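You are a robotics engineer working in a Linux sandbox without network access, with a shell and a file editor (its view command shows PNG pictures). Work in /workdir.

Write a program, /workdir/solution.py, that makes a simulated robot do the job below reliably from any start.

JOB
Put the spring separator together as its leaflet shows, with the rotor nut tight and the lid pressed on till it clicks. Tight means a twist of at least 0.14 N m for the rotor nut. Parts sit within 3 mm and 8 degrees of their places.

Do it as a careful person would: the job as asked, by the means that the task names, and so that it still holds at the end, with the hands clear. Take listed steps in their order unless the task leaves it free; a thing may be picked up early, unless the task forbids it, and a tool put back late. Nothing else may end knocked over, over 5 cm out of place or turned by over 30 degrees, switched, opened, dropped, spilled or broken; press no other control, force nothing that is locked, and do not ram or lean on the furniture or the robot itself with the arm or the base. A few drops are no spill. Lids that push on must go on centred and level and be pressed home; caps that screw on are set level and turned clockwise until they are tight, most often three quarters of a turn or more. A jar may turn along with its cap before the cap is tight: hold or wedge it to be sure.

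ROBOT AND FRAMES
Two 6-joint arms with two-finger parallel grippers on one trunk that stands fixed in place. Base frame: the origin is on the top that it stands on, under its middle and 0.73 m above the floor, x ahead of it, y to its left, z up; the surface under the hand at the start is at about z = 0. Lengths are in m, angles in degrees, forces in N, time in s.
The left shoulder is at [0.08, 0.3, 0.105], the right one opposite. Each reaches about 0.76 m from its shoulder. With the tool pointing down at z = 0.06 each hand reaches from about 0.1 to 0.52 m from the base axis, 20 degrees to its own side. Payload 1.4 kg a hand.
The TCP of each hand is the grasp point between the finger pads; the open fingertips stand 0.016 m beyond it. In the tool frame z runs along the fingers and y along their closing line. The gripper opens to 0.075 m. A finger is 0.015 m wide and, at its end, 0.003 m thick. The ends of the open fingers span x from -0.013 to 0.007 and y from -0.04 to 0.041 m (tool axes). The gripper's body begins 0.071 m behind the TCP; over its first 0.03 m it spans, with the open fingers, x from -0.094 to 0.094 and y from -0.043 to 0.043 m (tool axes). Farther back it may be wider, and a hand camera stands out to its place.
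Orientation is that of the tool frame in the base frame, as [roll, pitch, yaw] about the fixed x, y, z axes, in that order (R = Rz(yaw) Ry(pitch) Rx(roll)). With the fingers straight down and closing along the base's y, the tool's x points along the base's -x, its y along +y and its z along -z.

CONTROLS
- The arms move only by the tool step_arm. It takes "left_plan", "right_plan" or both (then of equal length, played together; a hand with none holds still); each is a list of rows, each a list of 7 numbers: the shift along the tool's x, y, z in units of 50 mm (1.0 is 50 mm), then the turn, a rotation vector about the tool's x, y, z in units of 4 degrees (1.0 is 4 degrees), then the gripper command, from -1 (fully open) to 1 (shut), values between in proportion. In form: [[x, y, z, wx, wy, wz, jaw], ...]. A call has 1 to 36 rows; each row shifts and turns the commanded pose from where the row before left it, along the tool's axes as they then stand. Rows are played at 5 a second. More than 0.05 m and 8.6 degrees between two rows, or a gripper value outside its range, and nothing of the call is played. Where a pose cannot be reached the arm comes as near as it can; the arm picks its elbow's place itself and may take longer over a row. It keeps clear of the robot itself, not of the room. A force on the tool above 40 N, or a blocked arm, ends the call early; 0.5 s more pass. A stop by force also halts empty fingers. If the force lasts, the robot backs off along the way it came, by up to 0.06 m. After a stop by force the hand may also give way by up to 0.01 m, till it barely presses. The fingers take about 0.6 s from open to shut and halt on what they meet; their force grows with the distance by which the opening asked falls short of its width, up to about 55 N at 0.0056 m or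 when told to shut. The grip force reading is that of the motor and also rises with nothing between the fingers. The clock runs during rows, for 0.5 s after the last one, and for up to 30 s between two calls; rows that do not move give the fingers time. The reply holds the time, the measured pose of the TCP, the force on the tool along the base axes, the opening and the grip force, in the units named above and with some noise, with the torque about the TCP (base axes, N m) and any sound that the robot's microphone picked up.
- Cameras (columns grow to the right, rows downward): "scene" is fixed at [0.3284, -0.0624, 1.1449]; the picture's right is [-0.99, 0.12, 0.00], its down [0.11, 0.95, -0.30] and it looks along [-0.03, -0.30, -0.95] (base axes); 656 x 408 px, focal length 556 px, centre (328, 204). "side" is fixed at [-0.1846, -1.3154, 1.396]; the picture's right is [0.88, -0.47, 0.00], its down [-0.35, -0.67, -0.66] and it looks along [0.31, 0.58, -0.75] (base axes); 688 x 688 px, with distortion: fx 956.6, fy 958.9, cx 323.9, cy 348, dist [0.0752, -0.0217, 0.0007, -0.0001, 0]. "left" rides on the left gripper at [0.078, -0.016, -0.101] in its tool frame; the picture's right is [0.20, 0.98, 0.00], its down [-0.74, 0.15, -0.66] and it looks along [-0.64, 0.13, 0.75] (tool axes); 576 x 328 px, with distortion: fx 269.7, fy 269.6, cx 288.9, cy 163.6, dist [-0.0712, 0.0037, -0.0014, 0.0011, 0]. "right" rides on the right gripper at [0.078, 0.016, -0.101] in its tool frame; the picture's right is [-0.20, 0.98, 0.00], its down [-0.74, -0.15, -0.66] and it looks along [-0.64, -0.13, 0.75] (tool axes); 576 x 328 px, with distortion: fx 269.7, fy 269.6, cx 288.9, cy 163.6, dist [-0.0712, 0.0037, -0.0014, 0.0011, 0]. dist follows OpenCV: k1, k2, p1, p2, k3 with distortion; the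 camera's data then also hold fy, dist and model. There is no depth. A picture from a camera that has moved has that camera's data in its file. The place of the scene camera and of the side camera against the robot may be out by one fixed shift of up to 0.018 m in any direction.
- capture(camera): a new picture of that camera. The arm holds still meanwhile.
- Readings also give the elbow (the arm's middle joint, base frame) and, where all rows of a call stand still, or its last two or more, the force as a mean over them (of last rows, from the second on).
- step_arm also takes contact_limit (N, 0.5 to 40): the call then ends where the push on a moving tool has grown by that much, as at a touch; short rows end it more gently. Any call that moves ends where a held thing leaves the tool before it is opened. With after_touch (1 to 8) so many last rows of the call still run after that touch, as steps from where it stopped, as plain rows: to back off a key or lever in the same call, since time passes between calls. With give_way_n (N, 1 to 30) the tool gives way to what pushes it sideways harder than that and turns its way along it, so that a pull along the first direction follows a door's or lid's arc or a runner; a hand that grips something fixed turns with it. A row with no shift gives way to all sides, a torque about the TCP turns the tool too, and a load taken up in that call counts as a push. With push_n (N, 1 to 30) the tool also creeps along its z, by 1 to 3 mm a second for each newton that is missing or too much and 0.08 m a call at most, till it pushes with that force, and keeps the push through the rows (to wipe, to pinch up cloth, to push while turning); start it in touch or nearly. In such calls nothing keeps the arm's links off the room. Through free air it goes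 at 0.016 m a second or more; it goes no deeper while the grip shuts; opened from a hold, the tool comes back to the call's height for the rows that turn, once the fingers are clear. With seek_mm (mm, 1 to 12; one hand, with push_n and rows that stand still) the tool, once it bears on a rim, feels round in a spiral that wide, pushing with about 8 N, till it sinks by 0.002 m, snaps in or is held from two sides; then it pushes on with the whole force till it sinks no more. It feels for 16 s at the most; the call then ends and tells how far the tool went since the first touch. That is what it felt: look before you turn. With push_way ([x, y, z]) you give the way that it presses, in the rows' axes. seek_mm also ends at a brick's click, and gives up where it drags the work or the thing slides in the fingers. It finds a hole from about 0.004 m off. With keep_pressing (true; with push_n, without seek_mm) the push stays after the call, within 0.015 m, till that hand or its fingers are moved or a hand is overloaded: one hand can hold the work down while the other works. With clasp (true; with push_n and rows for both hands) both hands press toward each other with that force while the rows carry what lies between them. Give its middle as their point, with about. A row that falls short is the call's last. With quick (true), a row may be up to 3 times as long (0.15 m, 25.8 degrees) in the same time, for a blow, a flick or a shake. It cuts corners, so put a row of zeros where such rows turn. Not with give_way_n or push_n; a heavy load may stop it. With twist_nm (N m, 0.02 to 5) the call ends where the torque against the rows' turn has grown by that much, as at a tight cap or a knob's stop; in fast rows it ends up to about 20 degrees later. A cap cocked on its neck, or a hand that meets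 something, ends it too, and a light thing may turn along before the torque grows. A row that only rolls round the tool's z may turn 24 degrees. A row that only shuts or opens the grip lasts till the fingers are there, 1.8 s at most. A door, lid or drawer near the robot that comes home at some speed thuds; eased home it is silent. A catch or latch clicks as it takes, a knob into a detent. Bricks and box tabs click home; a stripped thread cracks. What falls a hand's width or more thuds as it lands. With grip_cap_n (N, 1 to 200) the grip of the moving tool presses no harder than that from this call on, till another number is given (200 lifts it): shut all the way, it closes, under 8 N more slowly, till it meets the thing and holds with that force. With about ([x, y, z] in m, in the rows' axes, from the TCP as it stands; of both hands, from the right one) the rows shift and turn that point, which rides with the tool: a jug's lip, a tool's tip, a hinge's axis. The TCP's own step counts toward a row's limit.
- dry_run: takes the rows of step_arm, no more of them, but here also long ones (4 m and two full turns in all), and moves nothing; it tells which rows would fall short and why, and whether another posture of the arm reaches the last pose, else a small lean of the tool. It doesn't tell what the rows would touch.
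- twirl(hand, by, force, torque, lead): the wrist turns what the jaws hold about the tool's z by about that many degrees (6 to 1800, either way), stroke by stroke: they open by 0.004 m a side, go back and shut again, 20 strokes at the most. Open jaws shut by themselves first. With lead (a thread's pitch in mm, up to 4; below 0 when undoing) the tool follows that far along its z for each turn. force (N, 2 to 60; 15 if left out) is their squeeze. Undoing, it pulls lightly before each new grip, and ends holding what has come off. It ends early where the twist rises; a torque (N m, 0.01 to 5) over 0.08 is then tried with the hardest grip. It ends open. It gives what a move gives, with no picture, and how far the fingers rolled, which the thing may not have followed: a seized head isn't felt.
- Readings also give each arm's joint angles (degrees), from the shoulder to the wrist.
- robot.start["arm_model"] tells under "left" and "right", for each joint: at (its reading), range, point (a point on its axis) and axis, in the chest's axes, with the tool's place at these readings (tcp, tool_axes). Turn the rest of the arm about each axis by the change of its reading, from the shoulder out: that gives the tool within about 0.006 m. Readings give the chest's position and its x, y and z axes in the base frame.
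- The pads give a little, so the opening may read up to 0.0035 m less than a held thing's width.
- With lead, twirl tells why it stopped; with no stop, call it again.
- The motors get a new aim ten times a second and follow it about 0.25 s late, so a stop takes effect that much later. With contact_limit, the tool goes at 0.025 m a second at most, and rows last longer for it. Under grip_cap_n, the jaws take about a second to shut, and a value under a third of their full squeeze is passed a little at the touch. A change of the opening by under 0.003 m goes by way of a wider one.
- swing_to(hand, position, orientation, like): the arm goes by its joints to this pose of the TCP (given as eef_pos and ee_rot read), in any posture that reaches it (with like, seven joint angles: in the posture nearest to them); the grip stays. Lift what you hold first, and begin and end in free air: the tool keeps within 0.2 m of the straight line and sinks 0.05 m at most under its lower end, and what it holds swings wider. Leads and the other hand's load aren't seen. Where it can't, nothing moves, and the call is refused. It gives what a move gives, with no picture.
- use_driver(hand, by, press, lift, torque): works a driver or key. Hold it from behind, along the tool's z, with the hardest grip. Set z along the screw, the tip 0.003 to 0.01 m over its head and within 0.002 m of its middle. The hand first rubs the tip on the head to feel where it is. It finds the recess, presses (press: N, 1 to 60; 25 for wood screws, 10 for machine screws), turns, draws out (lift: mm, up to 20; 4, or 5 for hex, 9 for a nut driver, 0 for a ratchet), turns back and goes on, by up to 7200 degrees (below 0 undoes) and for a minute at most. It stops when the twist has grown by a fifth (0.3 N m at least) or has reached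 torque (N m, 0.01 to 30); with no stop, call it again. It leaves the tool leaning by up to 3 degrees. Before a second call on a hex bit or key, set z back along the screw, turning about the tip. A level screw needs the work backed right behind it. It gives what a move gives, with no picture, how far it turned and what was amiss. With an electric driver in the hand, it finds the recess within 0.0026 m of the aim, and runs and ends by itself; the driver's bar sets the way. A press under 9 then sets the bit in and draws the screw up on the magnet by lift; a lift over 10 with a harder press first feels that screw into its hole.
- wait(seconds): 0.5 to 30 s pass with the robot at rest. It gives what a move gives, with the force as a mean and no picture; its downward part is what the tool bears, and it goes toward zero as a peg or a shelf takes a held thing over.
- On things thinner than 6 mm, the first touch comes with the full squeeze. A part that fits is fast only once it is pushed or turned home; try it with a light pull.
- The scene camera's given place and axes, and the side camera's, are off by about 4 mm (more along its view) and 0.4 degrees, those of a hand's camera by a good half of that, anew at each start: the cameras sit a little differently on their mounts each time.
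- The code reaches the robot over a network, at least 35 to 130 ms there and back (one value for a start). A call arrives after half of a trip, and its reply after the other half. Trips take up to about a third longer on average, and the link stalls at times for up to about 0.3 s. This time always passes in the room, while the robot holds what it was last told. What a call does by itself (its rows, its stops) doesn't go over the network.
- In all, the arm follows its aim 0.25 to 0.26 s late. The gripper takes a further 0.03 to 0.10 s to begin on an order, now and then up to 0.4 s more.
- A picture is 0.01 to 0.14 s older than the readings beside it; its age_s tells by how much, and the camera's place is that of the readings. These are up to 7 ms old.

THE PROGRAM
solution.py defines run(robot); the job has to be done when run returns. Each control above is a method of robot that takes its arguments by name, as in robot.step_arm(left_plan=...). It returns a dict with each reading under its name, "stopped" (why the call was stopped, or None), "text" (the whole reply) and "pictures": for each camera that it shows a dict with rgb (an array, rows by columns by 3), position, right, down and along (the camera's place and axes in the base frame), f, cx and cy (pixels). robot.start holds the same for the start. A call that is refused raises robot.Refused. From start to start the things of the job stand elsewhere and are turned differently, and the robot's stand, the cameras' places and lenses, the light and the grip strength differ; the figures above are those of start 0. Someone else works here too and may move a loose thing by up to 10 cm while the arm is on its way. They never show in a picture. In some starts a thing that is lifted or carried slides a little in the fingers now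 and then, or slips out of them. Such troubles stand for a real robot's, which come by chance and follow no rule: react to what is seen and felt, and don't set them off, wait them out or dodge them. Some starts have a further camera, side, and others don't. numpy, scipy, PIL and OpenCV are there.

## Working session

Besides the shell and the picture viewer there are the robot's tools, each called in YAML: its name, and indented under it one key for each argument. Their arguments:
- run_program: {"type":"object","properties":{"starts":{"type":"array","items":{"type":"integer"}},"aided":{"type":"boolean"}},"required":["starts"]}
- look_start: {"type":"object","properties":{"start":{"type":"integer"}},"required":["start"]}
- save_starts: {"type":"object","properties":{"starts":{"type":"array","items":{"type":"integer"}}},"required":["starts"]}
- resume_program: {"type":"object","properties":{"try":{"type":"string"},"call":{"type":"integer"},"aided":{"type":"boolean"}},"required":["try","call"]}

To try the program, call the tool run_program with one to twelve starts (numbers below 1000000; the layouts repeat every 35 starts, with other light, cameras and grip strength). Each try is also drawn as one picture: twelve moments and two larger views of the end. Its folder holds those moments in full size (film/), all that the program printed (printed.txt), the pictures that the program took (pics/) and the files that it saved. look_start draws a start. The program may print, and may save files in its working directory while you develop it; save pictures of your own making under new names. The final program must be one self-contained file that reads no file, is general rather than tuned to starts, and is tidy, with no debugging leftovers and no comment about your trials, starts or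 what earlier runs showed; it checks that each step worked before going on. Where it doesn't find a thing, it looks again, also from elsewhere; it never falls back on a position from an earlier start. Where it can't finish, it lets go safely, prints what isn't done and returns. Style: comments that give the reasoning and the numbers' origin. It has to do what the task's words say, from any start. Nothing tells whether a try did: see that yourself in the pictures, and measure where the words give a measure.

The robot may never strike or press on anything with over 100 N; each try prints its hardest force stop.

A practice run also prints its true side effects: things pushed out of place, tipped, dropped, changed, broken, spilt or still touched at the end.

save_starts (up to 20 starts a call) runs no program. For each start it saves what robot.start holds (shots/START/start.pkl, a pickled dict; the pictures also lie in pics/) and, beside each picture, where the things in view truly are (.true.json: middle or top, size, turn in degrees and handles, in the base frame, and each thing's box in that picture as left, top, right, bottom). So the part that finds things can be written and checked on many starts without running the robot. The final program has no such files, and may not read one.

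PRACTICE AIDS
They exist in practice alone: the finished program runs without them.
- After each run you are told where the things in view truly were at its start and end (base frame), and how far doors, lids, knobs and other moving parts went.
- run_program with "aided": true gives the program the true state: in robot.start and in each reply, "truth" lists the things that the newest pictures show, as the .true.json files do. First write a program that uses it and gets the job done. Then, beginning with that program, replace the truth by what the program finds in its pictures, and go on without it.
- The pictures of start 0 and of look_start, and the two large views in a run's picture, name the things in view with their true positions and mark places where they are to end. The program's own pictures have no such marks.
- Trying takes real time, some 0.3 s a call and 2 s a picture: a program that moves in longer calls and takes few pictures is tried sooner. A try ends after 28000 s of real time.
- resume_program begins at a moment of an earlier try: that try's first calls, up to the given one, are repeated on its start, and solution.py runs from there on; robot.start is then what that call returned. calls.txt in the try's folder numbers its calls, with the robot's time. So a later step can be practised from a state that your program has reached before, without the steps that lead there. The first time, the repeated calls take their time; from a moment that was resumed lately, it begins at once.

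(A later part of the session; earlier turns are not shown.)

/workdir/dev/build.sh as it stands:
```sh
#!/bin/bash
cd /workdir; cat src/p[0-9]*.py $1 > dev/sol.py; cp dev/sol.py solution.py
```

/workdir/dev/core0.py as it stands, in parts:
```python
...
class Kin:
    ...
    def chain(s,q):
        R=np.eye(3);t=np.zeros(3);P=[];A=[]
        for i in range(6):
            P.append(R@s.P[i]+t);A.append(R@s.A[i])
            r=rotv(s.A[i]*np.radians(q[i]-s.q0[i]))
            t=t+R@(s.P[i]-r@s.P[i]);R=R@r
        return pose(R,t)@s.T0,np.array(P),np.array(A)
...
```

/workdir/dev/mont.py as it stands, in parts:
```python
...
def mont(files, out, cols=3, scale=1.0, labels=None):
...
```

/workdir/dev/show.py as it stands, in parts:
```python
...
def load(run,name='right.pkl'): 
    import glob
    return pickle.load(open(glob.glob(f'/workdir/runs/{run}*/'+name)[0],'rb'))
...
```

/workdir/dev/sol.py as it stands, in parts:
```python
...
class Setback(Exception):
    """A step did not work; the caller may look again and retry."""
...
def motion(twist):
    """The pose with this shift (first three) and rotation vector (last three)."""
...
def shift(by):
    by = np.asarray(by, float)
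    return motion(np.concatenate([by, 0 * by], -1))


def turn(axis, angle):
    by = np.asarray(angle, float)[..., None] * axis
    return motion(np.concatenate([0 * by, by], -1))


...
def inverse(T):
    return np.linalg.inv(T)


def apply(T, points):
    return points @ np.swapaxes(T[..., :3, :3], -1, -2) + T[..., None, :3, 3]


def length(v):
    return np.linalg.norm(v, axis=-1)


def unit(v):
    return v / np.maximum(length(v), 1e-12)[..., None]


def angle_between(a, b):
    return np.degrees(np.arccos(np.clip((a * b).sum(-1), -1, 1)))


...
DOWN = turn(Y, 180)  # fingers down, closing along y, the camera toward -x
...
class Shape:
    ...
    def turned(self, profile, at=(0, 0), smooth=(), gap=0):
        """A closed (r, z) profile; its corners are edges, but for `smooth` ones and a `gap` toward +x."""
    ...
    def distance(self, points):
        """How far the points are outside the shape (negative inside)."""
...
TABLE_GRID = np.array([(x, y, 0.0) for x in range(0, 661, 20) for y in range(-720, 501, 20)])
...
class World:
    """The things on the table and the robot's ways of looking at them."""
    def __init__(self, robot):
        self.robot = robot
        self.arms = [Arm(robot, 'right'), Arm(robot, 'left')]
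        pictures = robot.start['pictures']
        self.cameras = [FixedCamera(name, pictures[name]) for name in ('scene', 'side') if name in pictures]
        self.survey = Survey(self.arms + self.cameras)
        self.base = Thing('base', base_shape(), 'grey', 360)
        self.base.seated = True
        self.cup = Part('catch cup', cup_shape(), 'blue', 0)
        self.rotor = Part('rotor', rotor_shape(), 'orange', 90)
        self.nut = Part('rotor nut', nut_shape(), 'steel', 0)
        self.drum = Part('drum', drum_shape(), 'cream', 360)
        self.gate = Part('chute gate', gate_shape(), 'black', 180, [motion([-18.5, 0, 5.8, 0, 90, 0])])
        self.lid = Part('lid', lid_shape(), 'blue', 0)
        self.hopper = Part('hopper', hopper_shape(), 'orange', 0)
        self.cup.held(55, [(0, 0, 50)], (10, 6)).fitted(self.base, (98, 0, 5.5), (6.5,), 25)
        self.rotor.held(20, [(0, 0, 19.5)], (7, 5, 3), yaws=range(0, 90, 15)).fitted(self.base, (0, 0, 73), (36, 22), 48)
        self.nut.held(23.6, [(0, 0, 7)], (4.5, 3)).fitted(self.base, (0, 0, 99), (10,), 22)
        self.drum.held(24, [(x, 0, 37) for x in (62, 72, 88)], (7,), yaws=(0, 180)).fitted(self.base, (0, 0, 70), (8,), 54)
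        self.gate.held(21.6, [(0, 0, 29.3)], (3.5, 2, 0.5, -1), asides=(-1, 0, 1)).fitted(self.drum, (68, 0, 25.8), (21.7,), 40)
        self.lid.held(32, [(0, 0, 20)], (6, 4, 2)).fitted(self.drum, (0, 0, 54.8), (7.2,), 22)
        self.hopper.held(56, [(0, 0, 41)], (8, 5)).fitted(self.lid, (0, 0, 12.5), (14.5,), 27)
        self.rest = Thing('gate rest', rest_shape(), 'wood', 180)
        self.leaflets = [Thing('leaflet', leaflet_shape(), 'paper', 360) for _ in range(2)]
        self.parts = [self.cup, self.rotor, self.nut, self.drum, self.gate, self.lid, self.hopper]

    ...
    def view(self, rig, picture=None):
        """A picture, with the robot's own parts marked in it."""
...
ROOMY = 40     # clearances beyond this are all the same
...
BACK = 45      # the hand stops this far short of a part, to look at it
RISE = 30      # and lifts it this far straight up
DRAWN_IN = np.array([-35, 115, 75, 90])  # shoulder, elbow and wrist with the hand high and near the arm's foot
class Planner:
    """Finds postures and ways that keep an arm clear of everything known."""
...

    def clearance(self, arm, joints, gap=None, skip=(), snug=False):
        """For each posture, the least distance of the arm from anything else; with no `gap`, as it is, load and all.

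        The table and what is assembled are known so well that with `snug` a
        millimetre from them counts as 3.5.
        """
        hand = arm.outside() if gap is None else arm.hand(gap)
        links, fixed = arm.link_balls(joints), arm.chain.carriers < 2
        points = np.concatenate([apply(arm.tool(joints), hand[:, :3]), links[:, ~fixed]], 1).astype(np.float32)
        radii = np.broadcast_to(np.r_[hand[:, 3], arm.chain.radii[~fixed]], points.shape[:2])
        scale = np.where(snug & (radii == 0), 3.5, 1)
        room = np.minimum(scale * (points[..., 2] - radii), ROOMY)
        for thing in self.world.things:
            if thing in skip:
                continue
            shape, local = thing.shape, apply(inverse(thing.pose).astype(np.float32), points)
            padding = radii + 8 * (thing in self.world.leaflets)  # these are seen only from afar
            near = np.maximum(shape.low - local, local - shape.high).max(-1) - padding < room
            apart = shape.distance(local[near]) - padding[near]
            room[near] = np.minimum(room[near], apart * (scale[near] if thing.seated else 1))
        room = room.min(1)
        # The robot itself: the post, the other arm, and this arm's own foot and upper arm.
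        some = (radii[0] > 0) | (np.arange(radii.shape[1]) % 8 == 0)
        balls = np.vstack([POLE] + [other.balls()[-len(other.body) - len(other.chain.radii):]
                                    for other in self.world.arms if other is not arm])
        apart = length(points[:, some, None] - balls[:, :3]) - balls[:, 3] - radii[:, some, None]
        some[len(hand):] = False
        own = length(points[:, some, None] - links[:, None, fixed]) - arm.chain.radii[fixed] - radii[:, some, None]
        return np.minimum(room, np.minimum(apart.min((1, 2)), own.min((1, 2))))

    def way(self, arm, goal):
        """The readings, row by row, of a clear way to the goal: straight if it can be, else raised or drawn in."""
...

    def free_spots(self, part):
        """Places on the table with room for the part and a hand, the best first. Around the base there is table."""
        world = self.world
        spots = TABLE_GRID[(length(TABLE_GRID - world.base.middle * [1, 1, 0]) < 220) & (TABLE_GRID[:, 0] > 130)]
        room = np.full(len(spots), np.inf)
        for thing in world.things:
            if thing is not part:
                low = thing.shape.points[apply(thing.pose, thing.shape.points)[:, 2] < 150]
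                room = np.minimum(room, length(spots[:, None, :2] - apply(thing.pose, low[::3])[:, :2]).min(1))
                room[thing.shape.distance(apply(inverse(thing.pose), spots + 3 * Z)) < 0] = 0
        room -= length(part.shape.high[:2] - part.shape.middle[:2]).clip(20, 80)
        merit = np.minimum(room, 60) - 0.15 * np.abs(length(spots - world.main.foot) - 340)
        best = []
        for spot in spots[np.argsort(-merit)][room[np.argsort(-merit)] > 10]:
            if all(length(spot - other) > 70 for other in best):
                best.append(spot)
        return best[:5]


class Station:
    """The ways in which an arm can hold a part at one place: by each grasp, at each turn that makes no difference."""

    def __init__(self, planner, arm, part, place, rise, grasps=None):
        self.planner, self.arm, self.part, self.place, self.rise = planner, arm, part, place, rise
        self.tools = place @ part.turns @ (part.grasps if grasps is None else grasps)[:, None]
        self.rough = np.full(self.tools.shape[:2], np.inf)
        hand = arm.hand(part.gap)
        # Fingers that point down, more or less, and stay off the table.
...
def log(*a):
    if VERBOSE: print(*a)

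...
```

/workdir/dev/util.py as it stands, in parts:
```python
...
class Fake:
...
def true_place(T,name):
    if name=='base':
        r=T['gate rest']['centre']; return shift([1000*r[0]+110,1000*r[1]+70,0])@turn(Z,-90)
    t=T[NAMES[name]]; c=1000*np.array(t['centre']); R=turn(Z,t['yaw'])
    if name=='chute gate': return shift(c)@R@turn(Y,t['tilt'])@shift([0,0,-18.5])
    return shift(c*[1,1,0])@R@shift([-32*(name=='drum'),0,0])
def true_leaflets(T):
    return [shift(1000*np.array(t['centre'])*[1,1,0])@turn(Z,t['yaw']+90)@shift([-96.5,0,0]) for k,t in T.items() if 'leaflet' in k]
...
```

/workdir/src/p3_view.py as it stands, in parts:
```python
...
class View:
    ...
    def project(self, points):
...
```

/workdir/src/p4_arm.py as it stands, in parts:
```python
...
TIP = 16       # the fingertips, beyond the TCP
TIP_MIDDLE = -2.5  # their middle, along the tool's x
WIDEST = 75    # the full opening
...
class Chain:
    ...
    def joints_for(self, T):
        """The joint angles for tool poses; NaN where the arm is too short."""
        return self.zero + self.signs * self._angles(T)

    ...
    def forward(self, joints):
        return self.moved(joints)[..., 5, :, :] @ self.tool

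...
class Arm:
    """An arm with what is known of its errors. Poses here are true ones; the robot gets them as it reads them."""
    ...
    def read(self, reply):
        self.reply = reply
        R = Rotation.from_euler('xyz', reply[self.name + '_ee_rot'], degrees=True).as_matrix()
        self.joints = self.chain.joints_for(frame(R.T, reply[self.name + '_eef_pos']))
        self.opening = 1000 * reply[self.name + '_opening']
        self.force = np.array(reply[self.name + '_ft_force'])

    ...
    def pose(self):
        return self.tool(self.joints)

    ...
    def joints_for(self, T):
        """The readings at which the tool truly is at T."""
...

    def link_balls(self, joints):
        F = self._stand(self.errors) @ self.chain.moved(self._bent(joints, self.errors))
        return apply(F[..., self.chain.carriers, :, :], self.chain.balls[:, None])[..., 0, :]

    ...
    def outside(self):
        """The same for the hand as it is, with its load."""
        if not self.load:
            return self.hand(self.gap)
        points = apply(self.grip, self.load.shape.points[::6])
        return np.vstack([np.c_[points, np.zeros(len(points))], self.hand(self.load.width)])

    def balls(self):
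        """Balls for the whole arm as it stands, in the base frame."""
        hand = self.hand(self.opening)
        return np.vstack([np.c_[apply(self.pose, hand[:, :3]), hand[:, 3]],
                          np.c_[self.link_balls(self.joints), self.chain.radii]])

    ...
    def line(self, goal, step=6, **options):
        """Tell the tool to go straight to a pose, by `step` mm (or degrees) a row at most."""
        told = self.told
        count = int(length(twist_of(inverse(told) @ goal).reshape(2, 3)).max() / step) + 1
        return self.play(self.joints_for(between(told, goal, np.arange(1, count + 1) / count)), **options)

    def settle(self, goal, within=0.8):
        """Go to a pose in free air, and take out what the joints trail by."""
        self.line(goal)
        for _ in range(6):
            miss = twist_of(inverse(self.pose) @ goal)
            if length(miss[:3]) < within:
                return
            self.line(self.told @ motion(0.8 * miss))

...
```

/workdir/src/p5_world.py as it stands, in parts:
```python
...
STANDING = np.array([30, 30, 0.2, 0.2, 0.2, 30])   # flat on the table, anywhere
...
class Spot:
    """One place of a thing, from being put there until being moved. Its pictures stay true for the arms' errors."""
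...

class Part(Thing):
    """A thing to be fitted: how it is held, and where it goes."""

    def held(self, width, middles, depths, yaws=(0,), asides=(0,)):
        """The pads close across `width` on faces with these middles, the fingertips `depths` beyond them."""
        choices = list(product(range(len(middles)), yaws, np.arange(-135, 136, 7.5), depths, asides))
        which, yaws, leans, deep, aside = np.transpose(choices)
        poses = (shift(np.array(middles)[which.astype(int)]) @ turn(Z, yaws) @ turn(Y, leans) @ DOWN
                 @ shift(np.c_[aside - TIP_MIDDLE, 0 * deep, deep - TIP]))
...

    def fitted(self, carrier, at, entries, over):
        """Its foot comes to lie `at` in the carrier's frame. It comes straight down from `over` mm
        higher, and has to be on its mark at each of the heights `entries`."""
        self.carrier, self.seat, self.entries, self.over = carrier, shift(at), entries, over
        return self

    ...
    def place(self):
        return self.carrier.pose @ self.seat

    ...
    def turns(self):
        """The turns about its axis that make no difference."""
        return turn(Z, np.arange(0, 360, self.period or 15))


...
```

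```bash
cd /workdir; python3 - <<'E'
p='src/p4_arm.py'; s=open(p).read()
s=s.replace('''    def link_balls(self, joints):''','''    def eased(self, T, pivot=None):
        """T, tipped outward just enough for the wrist's range, which ends first high up.

        The pivot (tool frame) stays put: the load's foot, or else the fingertips.
        """
        if pivot is None:
            pivot = self.grip[:3, 3] if self.load else TIP * Z
        point = T[..., :3, 3] + (T[..., :3, :3] @ pivot[..., None])[..., 0]
        axis, tip, eased = np.cross(unit((point - self.foot) * [1, 1, 0]), Z), 0, T
        for _ in range(3):
            over = np.nan_to_num(self.joints_for(eased)[..., 3] - self.chain.limits[3, 1] + 3)
            tip = np.clip(tip + over / 1.5, 0, 10)  # a degree of lean unbends the wrist by about 1.5
            eased = shift(point) @ turn(axis, tip) @ shift(-point) @ T
        return eased

    def link_balls(self, joints):''')
s=s.replace('''        self.line(goal)
        for _ in range(6):''','''        goal = self.eased(goal)
        self.line(goal)
        for _ in range(6):''')
open(p,'w').write(s)

p='src/p5_world.py'; s=open(p).read()
s=s.replace("        return self.carrier.pose @ self.seat","        return (self.carrier.pose if self.carrier.seated else self.carrier.place) @ self.seat")
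open(p,'w').write(s)

p='src/p7_plan.py'; s=open(p).read()
a=s.index("class Station:")
s=s[:a].rstrip()+'''

    def errand(self, part, direct=True):
        """The next move for a part: (arm, the tool's pose for picking it up, where to set it down or None for its seat).

        Where no grasp serves both ends, the part is set down on the way, better placed or turned.
        """
        main = self.world.main
        goal = Station(self, main, part, part.place, part.over)
        cost, tool = Station(self, main, part, part.pose, RISE).carry(goal) if direct else (np.inf, None)
        best = cost - 15, (main, tool, None)  # what one more pick-up costs on top of its own awkwardness
        if cost < 45:
            return best[1]
        stops = []
        for spot, lies in product(self.free_spots(part), part.rests):
            middle = apply(lies, part.shape.middle[None])[0] * [1, 1, 0]
            for yaw in range(0, 360, 30) if part.period or abs(lies[2, 2]) < 0.99 else [0]:
                stops.append(Station(self, main, part, shift(spot) @ turn(Z, yaw) @ shift(-middle) @ lies, RISE))
        stops = [stop for stop in stops if np.isfinite(stop.bounds(goal).min())]
        for arm in sorted(self.world.arms, key=lambda arm: arm is not main):
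            here = Station(self, arm, part, part.pose, RISE)
            if best[0] < 80 and arm is not main or not np.isfinite(here.rough).any():
                continue
            downs = stops if arm is main else [Station(self, arm, part, stop.place, RISE) for stop in stops]
            bounds = [here.bounds(down).min() + stop.bounds(goal).min() for down, stop in zip(downs, stops)]
            for i in np.argsort(bounds)[:12]:
                if bounds[i] < best[0] - 6:
                    cost, tool = here.carry(downs[i])
                    cost += stops[i].carry(goal)[0]
                    if cost < best[0]:
                        best = cost, (arm, tool, stops[i].place)
        log('errand', part.name, '%.0f' % best[0])
        if best[0] == np.inf:
            raise Setback('there is no way to grasp the ' + part.name)
        return best[1]


class Station:
    """The ways in which an arm can hold a part at one place: by each grasp, at each turn that makes no difference."""

    def __init__(self, planner, arm, part, place, rise, grasps=None):
        self.planner, self.arm, self.part, self.place, self.rise = planner, arm, part, place, rise
        self.tools = place @ part.turns @ (part.grasps if grasps is None else grasps)[:, None]
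        self.rough = np.full(self.tools.shape[:2], np.inf)  # the costs, but for clearance
        self.known = {}
        # Fingers that point down, more or less, stay off the table and can get there.
        hand = arm.hand(part.gap)
        able = self.tools[..., 2, 2] < -0.4
        able[able] = (self.tools[able][:, 2] @ np.c_[hand[:, :3], np.ones(len(hand))].T - hand[:, 3]).min(1) > 0.7
        if able.any():
            able[able] = arm.chain.margin(arm.joints_for(self.tools[able])) > 2.5
        if able.any():
            tools = self.tools[able]
            stops = self.stops(tools)
            margin = arm.chain.margin(arm.joints_for(stops)).min(1)
            awkward = (0.1 * angle_between(tools[:, :3, 2], -Z) + 0.3 * np.abs(90 - angle_between(tools[:, :3, 1], Z))
                       + angle_between(stops[:, -1, :3, 1], tools[:, :3, 1]))
            self.rough[able] = np.where(margin > 2, 40 / np.clip(margin, 1, 20) + awkward, np.inf)

    def stops(self, tools):
        """Each pose, with the hand drawn back from it and with the part lifted from it."""
        drawn = self.arm.eased(tools[:, None] @ shift(np.outer([0, 0.3, 0.7], -BACK * Z)), TIP * Z)
        foot = (inverse(tools) @ self.place)[:, None, :3, 3]
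        return np.concatenate([drawn, self.arm.eased(shift(np.outer([0.4, 1], self.rise * Z)) @ tools[:, None], foot)], 1)

    def best(self, grasp):
        """The cost of the best turn for this grasp, clearance included, and that turn's number."""
        if grasp not in self.known:
            costs = self.rough[grasp].copy()
            able = np.isfinite(costs)
            if able.any():
                joints = self.arm.joints_for(self.stops(self.tools[grasp, able])).reshape(-1, 6)
                room = self.planner.clearance(self.arm, joints, self.part.gap, [self.part], True)
                room = room.reshape(able.sum(), -1).min(1)
                costs[able] += np.where(room > 2.5, 60 / np.clip(room, 1, 20), np.inf)
            self.known[grasp] = costs.min(), costs.argmin()
        return self.known[grasp]

    def bounds(self, goal):
        """For each grasp, the least that it can cost to take the part from here to the goal."""
        return self.part.grasp_costs + self.rough.min(1) + goal.rough.min(1) + 6

    def carry(self, goal):
        """The least cost of taking the part from here to the goal, and the tool's pose for picking it up."""
        bounds, best = self.bounds(goal), (np.inf, None)
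        for grasp in np.argsort(bounds):
            if bounds[grasp] >= best[0] - 3:
                break
            cost, pick = self.best(grasp)
            if cost < np.inf:
                cost += self.part.grasp_costs[grasp] + goal.best(grasp)[0]
                if cost < best[0]:
                    best = cost, self.tools[grasp, pick]
        return best
'''
open(p,'w').write(s)
p='src/p6_look.py'; s=open(p).read()
s=s.replace("(21.7,), 40)","(21.7,), 32)")
open(p,'w').write(s)
E
cat > dev/t7.py <<'E'
from util import *
import sol; sol.VERBOSE=False
def truth_world(i):
    w=World(Fake(i)); T=true_things(i)
    w.base.spot=Spot(true_place(T,'base'),STANDING)
    for t in w.parts+[w.rest]:
        try: t.spot=Spot(true_place(T,t.name),STANDING)
        except KeyError: print('missing',t.name)
    for l,P in zip(w.leaflets,true_leaflets(T)): l.spot=Spot(P,STANDING)
    for a in w.arms: a.joints=np.r_[0,DRAWN_IN,0]; a.aim=a.chain.forward(a.joints)
    return w
if __name__=='__main__':
  for i in map(int,sys.argv[1:]):
    t=time.time(); w=truth_world(i); P=Planner(w); out=[]; t1=time.time()
    for p in w.parts:
        txt=p.name[-5:]+' '
        try:
          for k in range(3):
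            arm,T,stop=P.errand(p)
            txt+='%s%.0f'%(arm.name[0],angle_between(T[:3,2],-Z))
            if stop is None:
                txt+='=%.0f'%Station(P,w.main,p,p.pose,RISE).carry(Station(P,w.main,p,p.place,p.over))[0]; break
            p.spot=Spot(stop,STANDING); txt+='>'
        except Setback as e: txt+='FAIL'
        out.append(txt)
        p.spot=Spot(p.place,STANDING); p.seated=True
    print(i,' | '.join(out),'%.1f'%(time.time()-t1),flush=True)
E
dev/build.sh; export OMP_NUM_THREADS=1 OPENBLAS_NUM_THREADS=1; cd dev; (python3 t7.py $(seq 0 17) > /tmp/a.txt 2>&1 &  python3 t7.py $(seq 18 34) > /tmp/b.txt 2>&1; wait); cat /tmp/a.txt /tmp/b.txt
```

```text
0 h cup r0=10 | rotor r7=13 | r nut r0=18 | drum r23=16 |  gate FAIL | lid r15=18 | opper r22=15 9.0
1 h cup r0=10 | rotor r15=13 | r nut r8=19 | drum r38=18 |  gate r0>r30=30 | lid r23=18 | opper r30=16 9.7
2 h cup r0=11 | rotor r15=13 | r nut r8=19 | drum r23>r15=17 |  gate r0>r30=30 | lid r23=18 | opper r23=15 9.9
3 h cup r15=13 | rotor r15=13 | r nut r23=24 | drum r38=18 |  gate r0>r30=30 | lid r23=18 | opper r23=15 10.6
4 h cup r0=11 | rotor r15=13 | r nut r8=19 | drum r23>r15=16 |  gate r30=30 | lid r23=18 | opper r23=15 4.7
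5 h cup r0=11 | rotor r30=19 | r nut r8=19 | drum r30=17 |  gate FAIL | lid r23=18 | opper r22=15 11.6
6 h cup r0=11 | rotor r15=13 | r nut r8=19 | drum r23>r15=16 |  gate r8>r30=30 | lid r23=18 | opper r22=15 12.8
7 h cup r0=11 | rotor r8=13 | r nut r0=18 | drum r23=16 |  gate r30=37 | lid r15=18 | opper r22=15 3.7
8 h cup r0=10 | rotor r15=13 | r nut r8=19 | drum r8=33 |  gate r30=40 | lid r23=18 | opper r23=15 5.6
9 h cup r0=10 | rotor r30=16 | r nut r23=26 | drum r23>r23=15 |  gate FAIL | lid r23=18 | opper r22=15 11.2
10 h cup r0=10 | rotor r30=17 | r nut r8=19 | drum r30>r23=15 |  gate l0>r30=30 | lid r22=18 | opper r23=15 14.6
11 h cup r0=10 | rotor r8=13 | r nut r0=18 | drum r23=16 |  gate FAIL | lid r15=18 | opper r23=17 13.6
12 h cup r0=11 | rotor r15=13 | r nut r8=19 | drum r23=15 |  gate r30=29 | lid r22=18 | opper r23=15 5.5
13 h cup r0=11 | rotor r15=13 | r nut r8=19 | drum r23=16 |  gate r0>r30=30 | lid r23=18 | opper r22=15 10.3
14 h cup r53=21 | rotor r15=13 | r nut r8=19 | drum r38=24 |  gate r30=30 | lid r23=19 | opper r23=15 5.7
15 h cup r7=13 | rotor r15=13 | r nut FAIL | drum r38>r15=15 |  gate r0>r30=30 | lid r22=18 | opper r23=15 11.2
16 h cup r15=13 | rotor r23=14 | r nut r15=20 | drum r38=28 |  gate r30=40 | lid r23=18 | opper r23=16 3.8
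17 h cup r0=10 | rotor r15=16 | r nut r8=20 | drum r23=16 |  gate r30=29 | lid r22=18 | opper r23=15 4.5
18 h cup r0=11 | rotor r8=13 | r nut r0=17 | drum r0=22 |  gate FAIL | lid r7=17 | opper r22=15 7.3
19 h cup r0=10 | rotor r22=14 | r nut r0=19 | drum FAIL |  gate l21>r37=36 | lid r15=18 | opper r23=15 14.4
20 h cup r0=11 | rotor r8=13 | r nut r0=18 | drum r38=49 |  gate r0>r45=50 | lid r15=18 | opper r23=17 10.7
21 h cup r0=12 | rotor r23=15 | r nut r8=21 | drum r30>r23=16 |  gate r30=29 | lid r22=18 | opper r22=16 6.0
22 h cup r0=13 | rotor r15=13 | r nut r0=17 | drum r8=29 |  gate r0>r45=38 | lid r7=18 | opper r22=15 9.2
23 h cup r0=12 | rotor r15=13 | r nut r8=20 | drum r30=17 |  gate r30=30 | lid r15=19 | opper r23=15 5.1
24 h cup r0=11 | rotor r15=13 | r nut r8=22 | drum r23>r0=23 |  gate r30=41 | lid r15=18 | opper r23=18 5.8
25 h cup r0=11 | rotor r8=13 | r nut r0=18 | drum r15=21 |  gate r45=50 | lid r15=18 | opper r22=15 5.7
26 h cup r0=12 | rotor r15=13 | r nut r8=19 | drum r30=17 |  gate r30=30 | lid r23=18 | opper r23=15 5.0
27 h cup r0=11 | rotor r15=13 | r nut r15=20 | drum r23=16 |  gate r30=29 | lid r23=18 | opper r37=22 4.2
28 h cup r0=10 | rotor r15=13 | r nut r8=19 | drum r23>r23=16 |  gate r0>r30=30 | lid r22=18 | opper r15=46 17.2
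29 h cup r0=10 | rotor r8=13 | r nut r0=18 | drum r15=20 |  gate FAIL | lid r15=18 | opper r23=15 7.6
30 h cup r0=11 | rotor r15=13 | r nut r8=19 | drum r23=16 |  gate r8>r30=30 | lid r22=18 | opper r23=17 10.2
31 h cup r0=12 | rotor r15=17 | r nut r15=20 | drum r37=24 |  gate r0>r30=29 | lid r15=23 | opper r23=15 10.4
32 h cup r15=13 | rotor r15=13 | r nut r15=20 | drum r23=19 |  gate r0>r30=30 | lid r22=18 | opper r23=16 11.5
33 h cup r0=10 | rotor r8=13 | r nut r0=18 | drum r23=23 |  gate r0>r45=50 | lid r15=18 | opper r23=15 9.4
34 h cup r0=10 | rotor r15=13 | r nut r8=19 | drum r23>r23=16 |  gate r30=45 | lid r23=18 | opper r22=16 7.2
```

```bash
cd /workdir/dev; export OMP_NUM_THREADS=1 OPENBLAS_NUM_THREADS=1; cat > t8.py <<'E'
from t7 import *
for i,name in ((0,'gate'),(5,'gate'),(9,'gate'),(10,'gate'),(11,'gate'),(18,'gate'),(19,'gate'),(29,'gate'),(15,'nut'),(19,'drum'),(20,'drum'),(28,'hopper')):
    w=truth_world(i); P=Planner(w); p=getattr(w,name)
    print(i,name,'base',w.base.pose[:2,3],'part',p.middle,'yaw %.0f'%true_things(i)[NAMES[p.name]]['yaw'])
    for a in w.arms:
        S=Station(P,a,p,p.pose,RISE)
        c=[S.best(g)[0]+p.grasp_costs[g] for g in range(len(p.grasps))]; g=np.argmin(c)
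        print('   ',a.name,np.isfinite(S.rough).sum(),np.isfinite(c).sum(),'%.0f'%c[g], 'lean %.0f'%angle_between(S.tools[g,S.best(g)[1]][:3,2],-Z))
    try:
        arm,T,stop=P.errand(p,False); print('    ok',arm.name,stop[:2,3])
    except Setback as e: print('    ',e)
E
python3 t8.py
```

```text
0 gate base [ 348. -382.] part [ 439. -363.    6.] yaw -162
    right 87 35 13 lean 8
    left 0 0 inf lean 45
    ok right [ 480.  -418.5]
5 gate base [298. -32.] part [439. -57.   6.] yaw -18
    right 64 0 inf lean 45
    left 29 0 inf lean 45
     there is no way to grasp the chute gate
9 gate base [298. -32.] part [420. -22.   6.] yaw -150
    right 64 22 11 lean 8
    left 139 38 15 lean 15
    ok right [ 420.  -221.5]
10 gate base [298. -32.] part [390.  -9.   6.] yaw 53
    right 64 2 32 lean 15
    left 203 11 27 lean 23
    ok right [158.5  80. ]
11 gate base [298. -82.] part [ 241. -120.    7.] yaw 0
    right 132 0 inf lean 42
    left 149 0 inf lean 42
     there is no way to grasp the chute gate
18 gate base [ 348. -282.] part [ 359. -380.   13.] yaw -12
    right 108 8 24 lean 3
    left 0 0 inf lean 42
    ok right [ 296.02 -129.25]
19 gate base [ 348. -132.] part [281. -98.   8.] yaw 0
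    right 125 8 20 lean 43
    left 147 46 13 lean 13
    ok left [318.5  20. ]
29 gate base [ 348. -182.] part [ 136. -320.    6.] yaw 81
    right 150 0 inf lean 45
    left 12 0 inf lean 45
     there is no way to grasp the chute gate
15 nut base [348. -82.] part [589.   131.     6.85] yaw 46
    right 0 0 inf lean 135
    left 15 0 inf lean 135
     there is no way to grasp the rotor nut
19 drum base [ 348. -132.] part [414. -57.  31.] yaw -175
    right 20 0 inf lean 30
    left 26 0 inf lean 30
     there is no way to grasp the drum
20 drum base [ 348. -182.] part [320. -87.  31.] yaw -130
    right 20 3 18 lean 45
    left 20 12 9 lean 30
    ok right [387.71 -36.  ]
28 hopper base [298. -32.] part [375. -11.  23.] yaw 179
    right 336 14 6 lean 7
    left 325 22 6 lean 15
    ok right [140.  20.]
```

```bash
cd /workdir/dev; export OMP_NUM_THREADS=1 OPENBLAS_NUM_THREADS=1; cat > t9.py <<'E'
from t7 import *
ims=[];lab=[]
for i,name in ((5,'gate'),(11,'gate'),(18,'gate'),(19,'gate'),(29,'gate'),(15,'nut'),(19,'drum'),(20,'drum')):
    w=truth_world(i); p=getattr(w,name)
    for c in w.cameras:
        v=w.view(c,w.robot.start['pictures'][c.name]); u=v.project(apply(v.from_base,p.middle[None]))[0]
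        im=cv2.copyMakeBorder(v.rgb[...,::-1].astype(np.uint8),100,100,100,100,cv2.BORDER_CONSTANT)
        x,y=np.clip(u+100,70,v.size+130).astype(int); ims.append(im[y-65:y+65,x-65:x+65]); lab.append('%d %s'%(i,name))
mont(ims,'m.png',cols=4,scale=3,labels=lab)
E
python3 t9.py
```

```text
(no output)
```

View /workdir/dev/m.png

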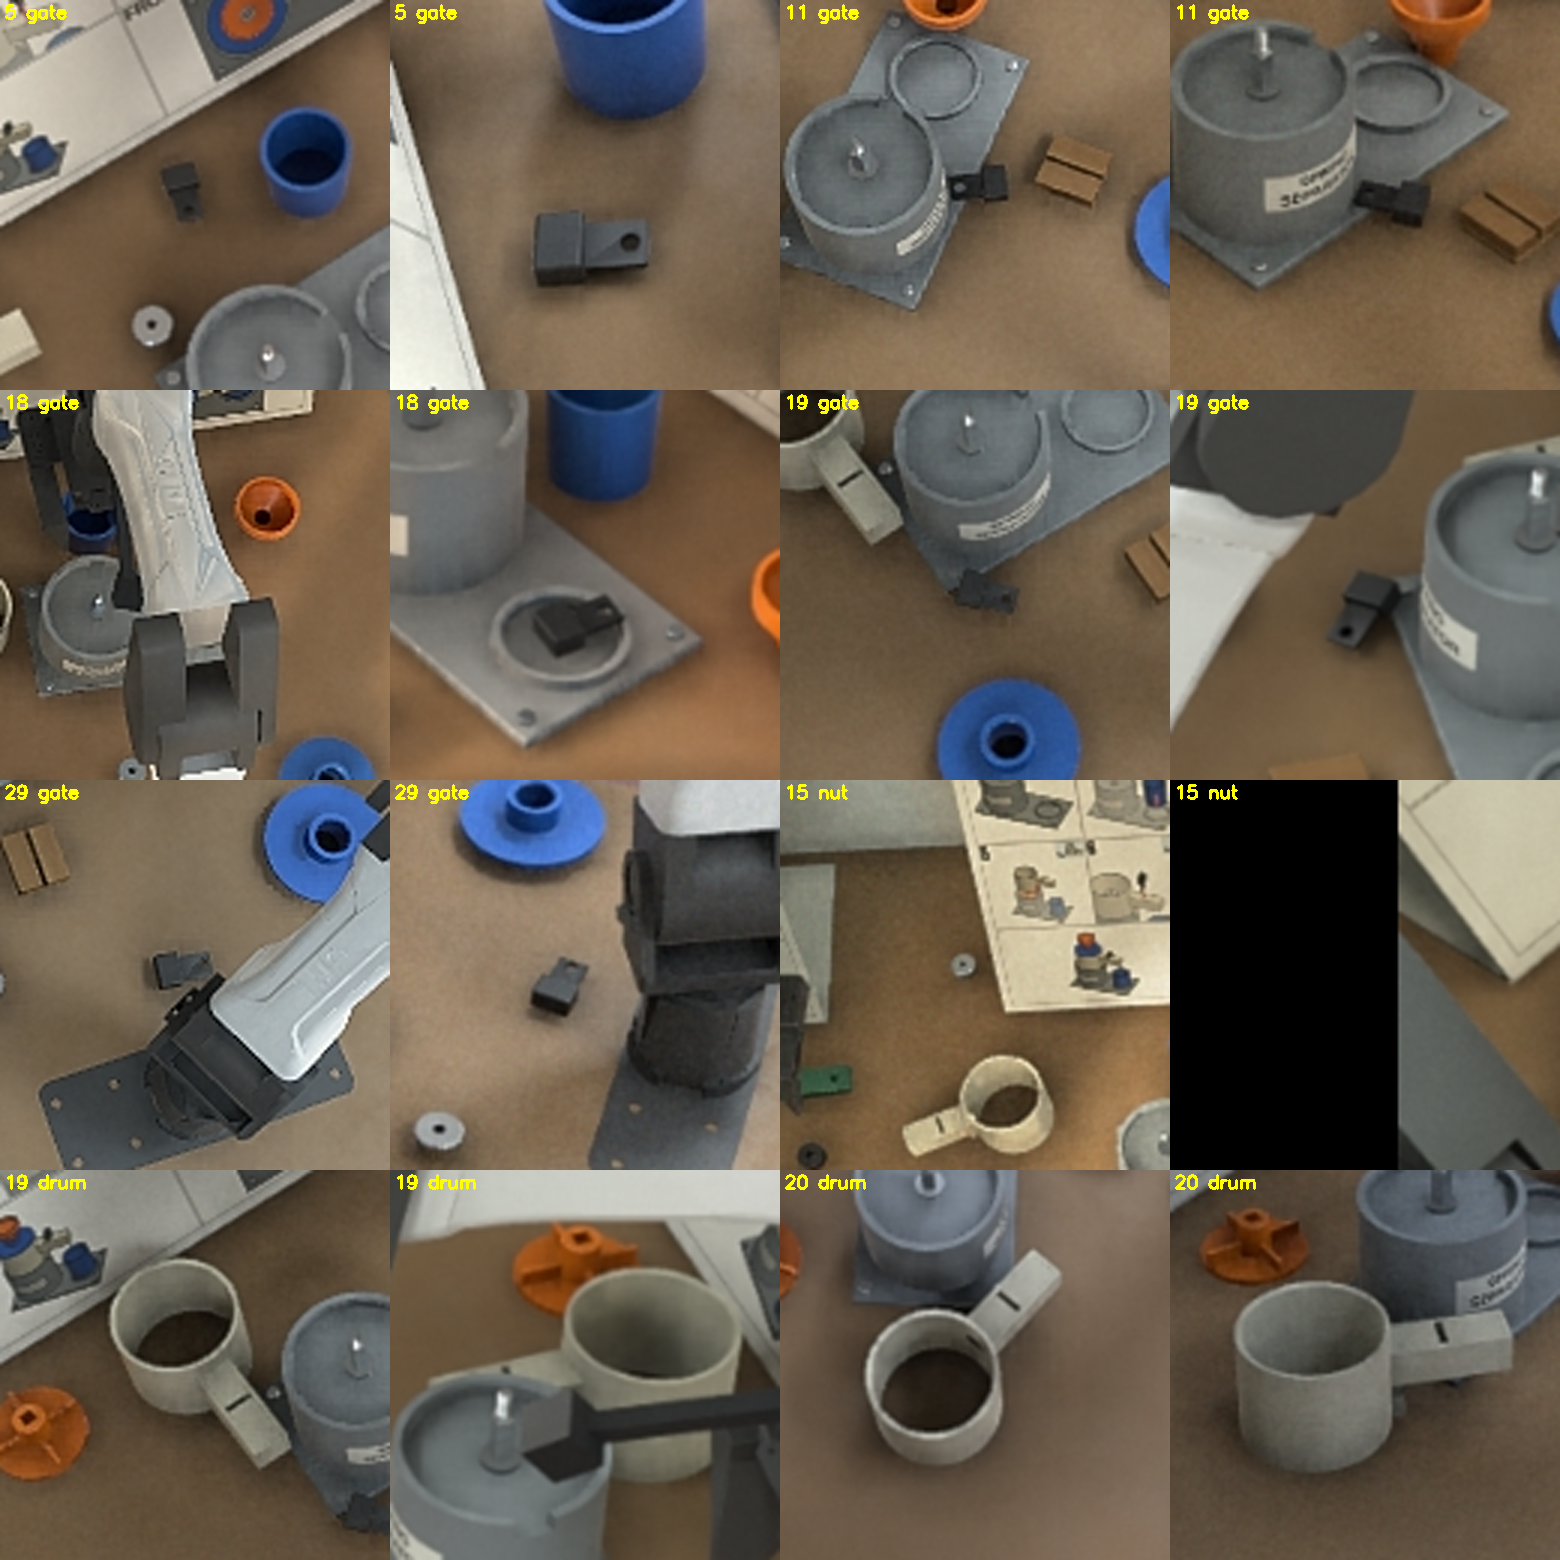

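```bash
cd /workdir; python3 - <<'E'
p='src/p5_world.py'; s=open(p).read()
a=s.index("class Part(Thing):"); b=s.index("    def fitted(self")
s=s[:a]+'''class Grasp(NamedTuple):
    pose: np.ndarray  # of the tool, in the part's frame
    width: float
    cost: float


class Part(Thing):
    """A thing to be fitted: how it is held, and where it goes."""
    grasps = ()

    def held(self, width, faces, depths, asides=(0,), cost=0):
        """Add grasps, leaning every way. The pads close across `width` along the y of the frames `faces`,
        with the fingertips `depths` beyond their origins; the deeper the better."""
        choices = product(range(len(faces)), np.arange(-135, 136, 7.5), depths, asides)
        face, lean, deep, aside = np.transpose(list(choices))
        poses = faces[face.astype(int)] @ turn(Y, lean) @ DOWN @ shift(np.c_[aside - TIP_MIDDLE, 0 * deep, deep - TIP])
        # The fingers have to miss the rest of the part, open or shut, even when 1.5 mm too deep.
        fingers = np.vstack(Arm.fingers(width + 2) + Arm.fingers(width + 16)) + 1.5 * Z
        points = apply(poses, fingers[fingers[:, 2] > -45]).astype(np.float32)
        free = self.shape.distance(points.reshape(-1, 3)).reshape(len(poses), -1).min(1) > 0.3
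        costs = cost + 2 * (max(depths) - deep) + np.abs(aside - np.median(asides))
        self.grasps += tuple(Grasp(pose, width, cost) for pose, cost in zip(poses[free], costs[free]))

'''+s[b:]
s=s.replace("entries, over\n        return self\n","entries, over\n")
open(p,'w').write(s)

p='src/p6_look.py'; s=open(p).read()
a=s.index("        self.cup.held("); b=s.index("        self.rest = Thing")
s=s[:a]+'''        self.cup.held(55, shift([50 * Z]), (10, 6))
        self.rotor.held(20, shift(19.5 * Z) @ turn(Z, np.arange(0, 90, 15)), (7, 5, 3, 1))
        self.nut.held(23.6, shift([7 * Z]), (4.5, 3, 1.5, 0))
        for x in (62, 72, 88):
            self.drum.held(24, shift([x, 0, 37]) @ turn(Z, [0, 180]), (7,), cost=(x - 62) / 5)
        wall = turn(Z, np.arange(0, 360, 30))[:, None] @ shift([0, 38.75, 58]) @ turn(Z, [0, 180])
        self.drum.held(5, wall.reshape(-1, 4, 4), (5,), asides=(1, 4.5, 8), cost=30)
        self.gate.held(21.6, shift([29.3 * Z]), (3.5, 2, 0.5, -1), asides=(-1, 0, 1))
        self.gate.held(37, motion([[0, 0, 18.5, 90, 0, 0]]) @ turn(Y, 90) @ turn(Z, [0, 180]), (3.5, 2, 0.5), cost=8)
        self.lid.held(32, shift([20 * Z]), (6, 4, 2, 0))
        self.hopper.held(56, shift([41 * Z]), (8, 5))
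        self.cup.fitted(self.base, (98, 0, 5.5), (6.5,), 25)
        self.rotor.fitted(self.base, (0, 0, 73), (36, 22), 48)
        self.nut.fitted(self.base, (0, 0, 99), (10,), 22)
        self.drum.fitted(self.base, (0, 0, 70), (8,), 54)
        self.gate.fitted(self.drum, (68, 0, 25.8), (21.7,), 32)
        self.lid.fitted(self.drum, (0, 0, 54.8), (7.2,), 22)
        self.hopper.fitted(self.lid, (0, 0, 12.5), (14.5,), 27)
'''+s[b:]
open(p,'w').write(s)

p='src/p4_arm.py'; s=open(p).read()
s=s.replace("self.hand(self.load.width)","self.hand(self.opening)")
open(p,'w').write(s)

p='src/p7_plan.py'; s=open(p).read()
a=s.index("    def clearance("); b=s.index("        # The robot itself:")
s=s[:a]+'''    def scene(self, fitted=(), gone=()):
        """Where everything is, or would be with these parts fitted and those out of the way."""
        places = {thing: (thing.pose, thing.seated) for thing in self.world.things}
        places.update({part: (part.place, True) for part in fitted if not part.seated})
        return {thing: place for thing, place in places.items() if thing not in gone}

    def clearance(self, arm, joints, scene=None, gap=None):
        """For each posture, the least distance of the arm, load and all, from anything else.

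        With a `gap` it is for grasping. The table and what is assembled are known so
        well that a fingertip's millimetre from them then counts as 3.5.
        """
        hand = arm.outside() if gap is None else arm.hand(gap)
        links, fixed = arm.link_balls(joints), arm.chain.carriers < 2
        points = np.concatenate([apply(arm.tool(joints), hand[:, :3]), links[:, ~fixed]], 1).astype(np.float32)
        radii = np.broadcast_to(np.r_[hand[:, 3], arm.chain.radii[~fixed]], points.shape[:2])
        scale = np.where(radii == 0, 1 if gap is None else 3.5, 1)
        room = np.minimum(scale * (points[..., 2] - radii), ROOMY)
        for thing, (place, seated) in (scene or self.scene()).items():
            shape, local = thing.shape, apply(inverse(place).astype(np.float32), points)
            padding = radii + 5 * (thing in self.world.leaflets)  # these are seen only from afar
            near = np.maximum(shape.low - local, local - shape.high).max(-1) - padding < room
            apart = shape.distance(local[near]) - padding[near]
            room[near] = np.minimum(room[near], apart * (scale[near] if seated else 1))
        room = room.min(1)
'''+s[b:]
a=s.index("    def free_spots(")
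s=s[:a]+'''    def free_spots(self, part, shun=None):
        """Places on the table with room for the part and a hand, the best first. Around the base there is table."""
        world = self.world
        spots = TABLE_GRID[(length(TABLE_GRID - world.base.middle * [1, 1, 0]) < 220) & (TABLE_GRID[:, 0] > 130)]
        if shun is not None:
            spots = spots[length((spots - shun)[:, :2]) > 170]
        room = np.full(len(spots), np.inf)
        for thing in world.things:
            if thing is not part:
                points = apply(thing.pose, thing.shape.points[::3])
                room = np.minimum(room, length(spots[:, None, :2] - points[:, :2]).min(1))
                room[thing.shape.distance(apply(inverse(thing.pose), spots + 3 * Z)) < 0] = 0
        room -= max(20, *(part.shape.high - part.shape.middle))
        merit = np.minimum(room, 60) - 0.15 * np.abs(length(spots - world.main.foot) - 340)
        best = []
        for i in np.argsort(-merit):
            if room[i] > 10 and all(length(spots[i] - other) > 70 for other in best):
                best.append(spots[i])
        return best[:5]

    def ease(self, part, scene):
        """The least cost of just picking the part up."""
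        cost = np.inf
        for arm in self.world.arms:
            if cost > 30:
                cost = min(cost, Station(self, arm, part, part.pose, RISE, scene).carry()[0])
        return cost

    def errand(self, part, direct=True, shun=None):
        """The best next move for a part, or None.

        Where no grasp serves both ends, the part is set down on the way, better placed or turned.
        """
        main, now = self.world.main, self.scene()
        then = self.scene(fitted=self.world.parts[:self.world.parts.index(part)])
        goal = Station(self, main, part, part.place, part.over, then)
        cost, hold = Station(self, main, part, part.pose, RISE, now).carry(goal) if direct else (np.inf, None)
        best = cost - 15, hold and Errand(main, part, hold, None)  # 15 for the risk of handling it twice
        if cost < 45:
            return best[1]
        stops = []
        for spot, lies in product(self.free_spots(part, shun), part.rests):
            middle = apply(lies, part.shape.middle[None])[0] * [1, 1, 0]
            for yaw in range(0, 360, 30) if part.period or abs(lies[2, 2]) < 0.99 else [0]:
                stops.append(Station(self, main, part, shift(spot) @ turn(Z, yaw) @ shift(-middle) @ lies, RISE, then))
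        stops = sorted(stops, key=lambda stop: stop.bounds(goal).min())[:30]
        for arm in sorted(self.world.arms, key=lambda arm: arm is not main):
            here = Station(self, arm, part, part.pose, RISE, now)
            least = here.carry()[0]
            for stop in stops:
                if least + stop.bounds(goal).min() + 30 * (arm is not main) < best[0] - 8:
                    cost, hold = here.carry(Station(self, arm, part, stop.place, RISE, now))
                    cost += 30 * (arm is not main) + (stop.carry(goal)[0] if hold else 0)
                    if cost < best[0]:
                        best = cost, Errand(arm, part, hold, stop.place)
        log('errand', part.name, '%.0f' % best[0])
        return best[1]

    def next_move(self, part):
        """What to do next so as to fit this part, and without shutting in a later one."""
        parts = self.world.parts
        loose = [other for other in parts if other.spot and not other.seated and other is not part]
        first, direct = part, True
        for other in loose:
            rest = [thing for thing in loose if thing is not other]
            in_seat = part.shape.distance(apply(inverse(part.place) @ other.pose, other.shape.points)).min() < 4
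            afterwards = self.ease(other, self.scene([part], rest))
            if in_seat or afterwards > 35 and afterwards > self.ease(other, self.scene(gone=rest + [part])) + 10:
                first, direct = other, False
                break
        errand = self.errand(first, direct)
        if errand:
            return errand
        # Something is in the hand's way: the part whose absence helps most, or else the nearest.
        others = [other for other in loose + [part] if other is not first]
        others.sort(key=lambda other: (min(self.ease(first, self.scene(gone=[other])), 60), length(other.middle - first.middle)))
        for other in others[:2]:
            errand = errand or self.errand(other, False, shun=first.middle)
        errand = errand or not direct and self.errand(part)
        if not errand:
            raise Setback('there is no way to grasp the ' + first.name)
        return errand


class Hold(NamedTuple):
    grasp: Grasp
    turned: np.ndarray  # the turn of the part that makes no difference
    gap: float          # how far to open


class Errand(NamedTuple):
    arm: Arm
    part: Part
    hold: Hold
    stop: np.ndarray  # where to set it down; None for its seat


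class Station:
    """The ways in which an arm can hold a part at one place: by each grasp, at each turn that makes no difference."""

    def __init__(self, planner, arm, part, place, rise, scene, grasps=None):
        self.planner, self.arm, self.part, self.place, self.rise = planner, arm, part, place, rise
        self.scene = {thing: where for thing, where in scene.items() if thing is not part}
        self.grasps = grasps or part.grasps
        self.tools = place @ part.turns @ np.array([grasp.pose for grasp in self.grasps])[:, None]
        self.rough = np.full(self.tools.shape[:2], np.inf)  # the costs, but for clearance
        self.known = {}
        # Fingers that point down, more or less, stay off the table and can get there.
        hand = arm.hand(self.grasps[0].width)
        able = self.tools[..., 2, 2] < -0.4
        able[able] = (self.tools[able][:, 2] @ np.c_[hand[:, :3], np.ones(len(hand))].T - hand[:, 3]).min(1) > 0.7
        if able.any():
            able[able] = arm.chain.margin(arm.joints_for(self.tools[able])) > 2.5
        if able.any():
            tools = self.tools[able]
            stops = self.stops(tools)
            margin = arm.chain.margin(arm.joints_for(stops)).min(1)
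            awkward = (0.1 * angle_between(tools[:, :3, 2], -Z) + 0.3 * np.abs(90 - angle_between(tools[:, :3, 1], Z))
                       + angle_between(stops[:, -1, :3, 1], tools[:, :3, 1]))
            self.rough[able] = np.where(margin > 2, 40 / np.clip(margin, 1, 20) + awkward, np.inf)

    def stops(self, tools):
        """Each pose, with the hand drawn back from it and with the part lifted from it."""
        drawn = self.arm.eased(tools[:, None] @ shift(np.outer([0, 0.3, 0.7], -BACK * Z)), TIP * Z)
        foot = (inverse(tools) @ self.place)[:, None, :3, 3]
        return np.concatenate([drawn, self.arm.eased(shift(np.outer([0.4, 1], self.rise * Z)) @ tools[:, None], foot)], 1)

    def best(self, index):
        """The least cost of one grasp here, clearance included, and the hold that has it."""
        if index not in self.known:
            grasp, able, best = self.grasps[index], np.flatnonzero(np.isfinite(self.rough[index])), (np.inf, None)
            joints = self.arm.joints_for(self.stops(self.tools[index, able])).reshape(-1, 6) if len(able) else ()
            for play, extra in ((16, 0), (8, 8)):  # a narrow opening asks for a surer aim
                if len(able) and best[0] > self.rough[index].min() + extra + 3:
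                    gap = min(grasp.width + play, WIDEST)
                    room = self.planner.clearance(self.arm, joints, self.scene, gap).reshape(len(able), -1).min(1)
                    costs = self.rough[index, able] + extra + np.where(room > 2.5, 60 / np.clip(room, 1, 20), np.inf)
                    if costs.min() < best[0]:
                        best = costs.min(), Hold(grasp, self.part.turns[able[costs.argmin()]], gap)
            self.known[index] = best
        return self.known[index]

    def bounds(self, goal=None):
        """For each grasp, the least that it can cost to take the part from here (to the goal)."""
        return np.array([grasp.cost for grasp in self.grasps]) + self.rough.min(1) + 3 + (goal.rough.min(1) + 3 if goal else 0)

    def carry(self, goal=None):
        """The least cost of taking the part from here (to the goal), and the hold for it."""
        bounds, best = self.bounds(goal), (np.inf, None)
        for index in np.argsort(bounds):
            if bounds[index] >= best[0] - 3:
                break
            cost, hold = self.best(index)
            if hold:
                cost += hold.grasp.cost + (goal.best(index)[0] if goal else 0)
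                if cost < best[0]:
                    best = cost, hold
        return best
'''
open(p,'w').write(s)
E
cat > dev/t7.py <<'E'
from util import *
import sol; sol.VERBOSE=False
def truth_world(i):
    w=World(Fake(i)); T=true_things(i)
    w.base.spot=Spot(true_place(T,'base'),STANDING)
    for t in w.parts+[w.rest]:
        try: t.spot=Spot(true_place(T,t.name),STANDING)
        except KeyError: print('missing',t.name)
    for l,P in zip(w.leaflets,true_leaflets(T)): l.spot=Spot(P,STANDING)
    for a in w.arms: a.joints=np.r_[0,DRAWN_IN,0]; a.aim=a.chain.forward(a.joints)
    return w
if __name__=='__main__':
  for i in map(int,sys.argv[1:]):
    t=time.time(); w=truth_world(i); P=Planner(w); out=[]; t1=time.time()
    for p in w.parts:
        txt=''
        try:
          for k in range(5):
            e=P.next_move(p); T=e.part.pose@e.hold.turned@e.hold.grasp.pose
            c=Station(P,e.arm,e.part,e.part.pose,RISE,P.scene(),[e.hold.grasp]).carry()[0]
            txt+='%s %s%.0f w%d c%.0f'%(e.part.name[-4:],e.arm.name[0],angle_between(T[:3,2],-Z),e.hold.grasp.width,c)
            if e.stop is None: break
            e.part.spot=Spot(e.stop,STANDING); txt+=' > '
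        except Setback as e: txt+='FAIL'
        if '>' in txt or 'FAIL' in txt or c>20: out.append(txt)
        p.spot=Spot(p.place,STANDING); p.seated=True
    print(i,' | '.join(out),'%.0fs'%(time.time()-t1),flush=True)
E
dev/build.sh; export OMP_NUM_THREADS=1 OPENBLAS_NUM_THREADS=1; cd dev; (python3 t7.py $(seq 0 17) > /tmp/a.txt 2>&1 &  python3 t7.py $(seq 18 34) > /tmp/b.txt 2>&1; wait); cat /tmp/a.txt /tmp/b.txt
```

```text
Still running in the background as job /tmp/bash_jobs.1000/7872d16ce898 (pid 2584).
```

```bash
cat /tmp/a.txt /tmp/b.txt; ps aux | grep t7 | head
```

```text
0 gate r8 w21 c19 > drum r23 w24 c7 24s
1 gate r0 w21 c9 > gate r30 w21 c19 14s
2 drum r23 w24 c8 > drum r15 w24 c7 | gate r0 w21 c10 > gate r30 w21 c19 15s
3 gate r0 w21 c10 > gate r30 w21 c19 18s
4 drum r23 w24 c7 > drum r15 w24 c8 6s
5 gate r15 w37 c23 > gate r30 w21 c19 16s
6 drum r23 w24 c9 > drum r15 w24 c7 | gate r8 w21 c11 > gate r30 w21 c19 23s
7 gate r30 w21 c23 5s
8 drum r8 w24 c23 | gate r30 w21 c24 7s
9 drum r23 w24 c8 > drum r23 w24 c8 | gate r0 w37 c19 > gate r30 w21 c19 26s
10 drum r30 w24 c11 > drum r23 w24 c7 | gate r0 w37 c18 > gate r30 w21 c19 22s
11 pper r0 w56 c5 >  cup r0 w55 c5 | lid r0 w32 c5 > lid r0 w32 c5 > lid r0 w32 c5 > lid r0 w32 c5 > lid r0 w32 c5 >  250s
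12  7s
13 gate r0 w21 c9 > gate r30 w21 c19 20s
14  8s
15  nut l45 w23 c23 >  nut r8 w23 c11 | drum r38 w24 c12 > drum r8 w24 c6 | gate r0 w21 c9 > gate r30 w21 c19 28s
16 gate r30 w21 c29 5s
17  7s
18 pper r0 w56 c6 >  cup r0 w55 c6 >  nut r0 w23 c9 >  nut r0 w23 c9 >  nut r0 w23 c9 >  | pper r0 w56 c5 > lid r0 w32 c5 > lid r0 w32 c5 > lid r0 w32 c5 > lid r0 w32 c5 >  276s
19 drum r15 w5 c37 | gate r15 w37 c47 > gate r45 w21 c23 46s
20 pper r0 w56 c5 >  cup r0 w55 c6 | gate r0 w21 c9 > gate r45 w21 c23 21s
21 drum r30 w5 c42 12s
22 gate r0 w21 c9 > gate r45 w21 c23 22s
23  8s
24 drum r23 w24 c8 > drum r15 w24 c7 11s
25 gate r45 w21 c23 8s
26  6s
27  7s
28 drum r15 w5 c37 | gate r0 w21 c9 > gate r30 w21 c19 | pper r15 w56 c23 37s
29 lid r0 w32 c5 > lid r0 w32 c5 > lid r0 w32 c5 > lid r0 w32 c5 > lid r0 w32 c5 >  70s
30 pper r0 w56 c5 >  cup r0 w55 c6 | gate r8 w21 c12 > gate r30 w21 c19 22s
agent     2716  0.0  0.0   4320  2664 ?        S    17:39   0:00 grep t7
```

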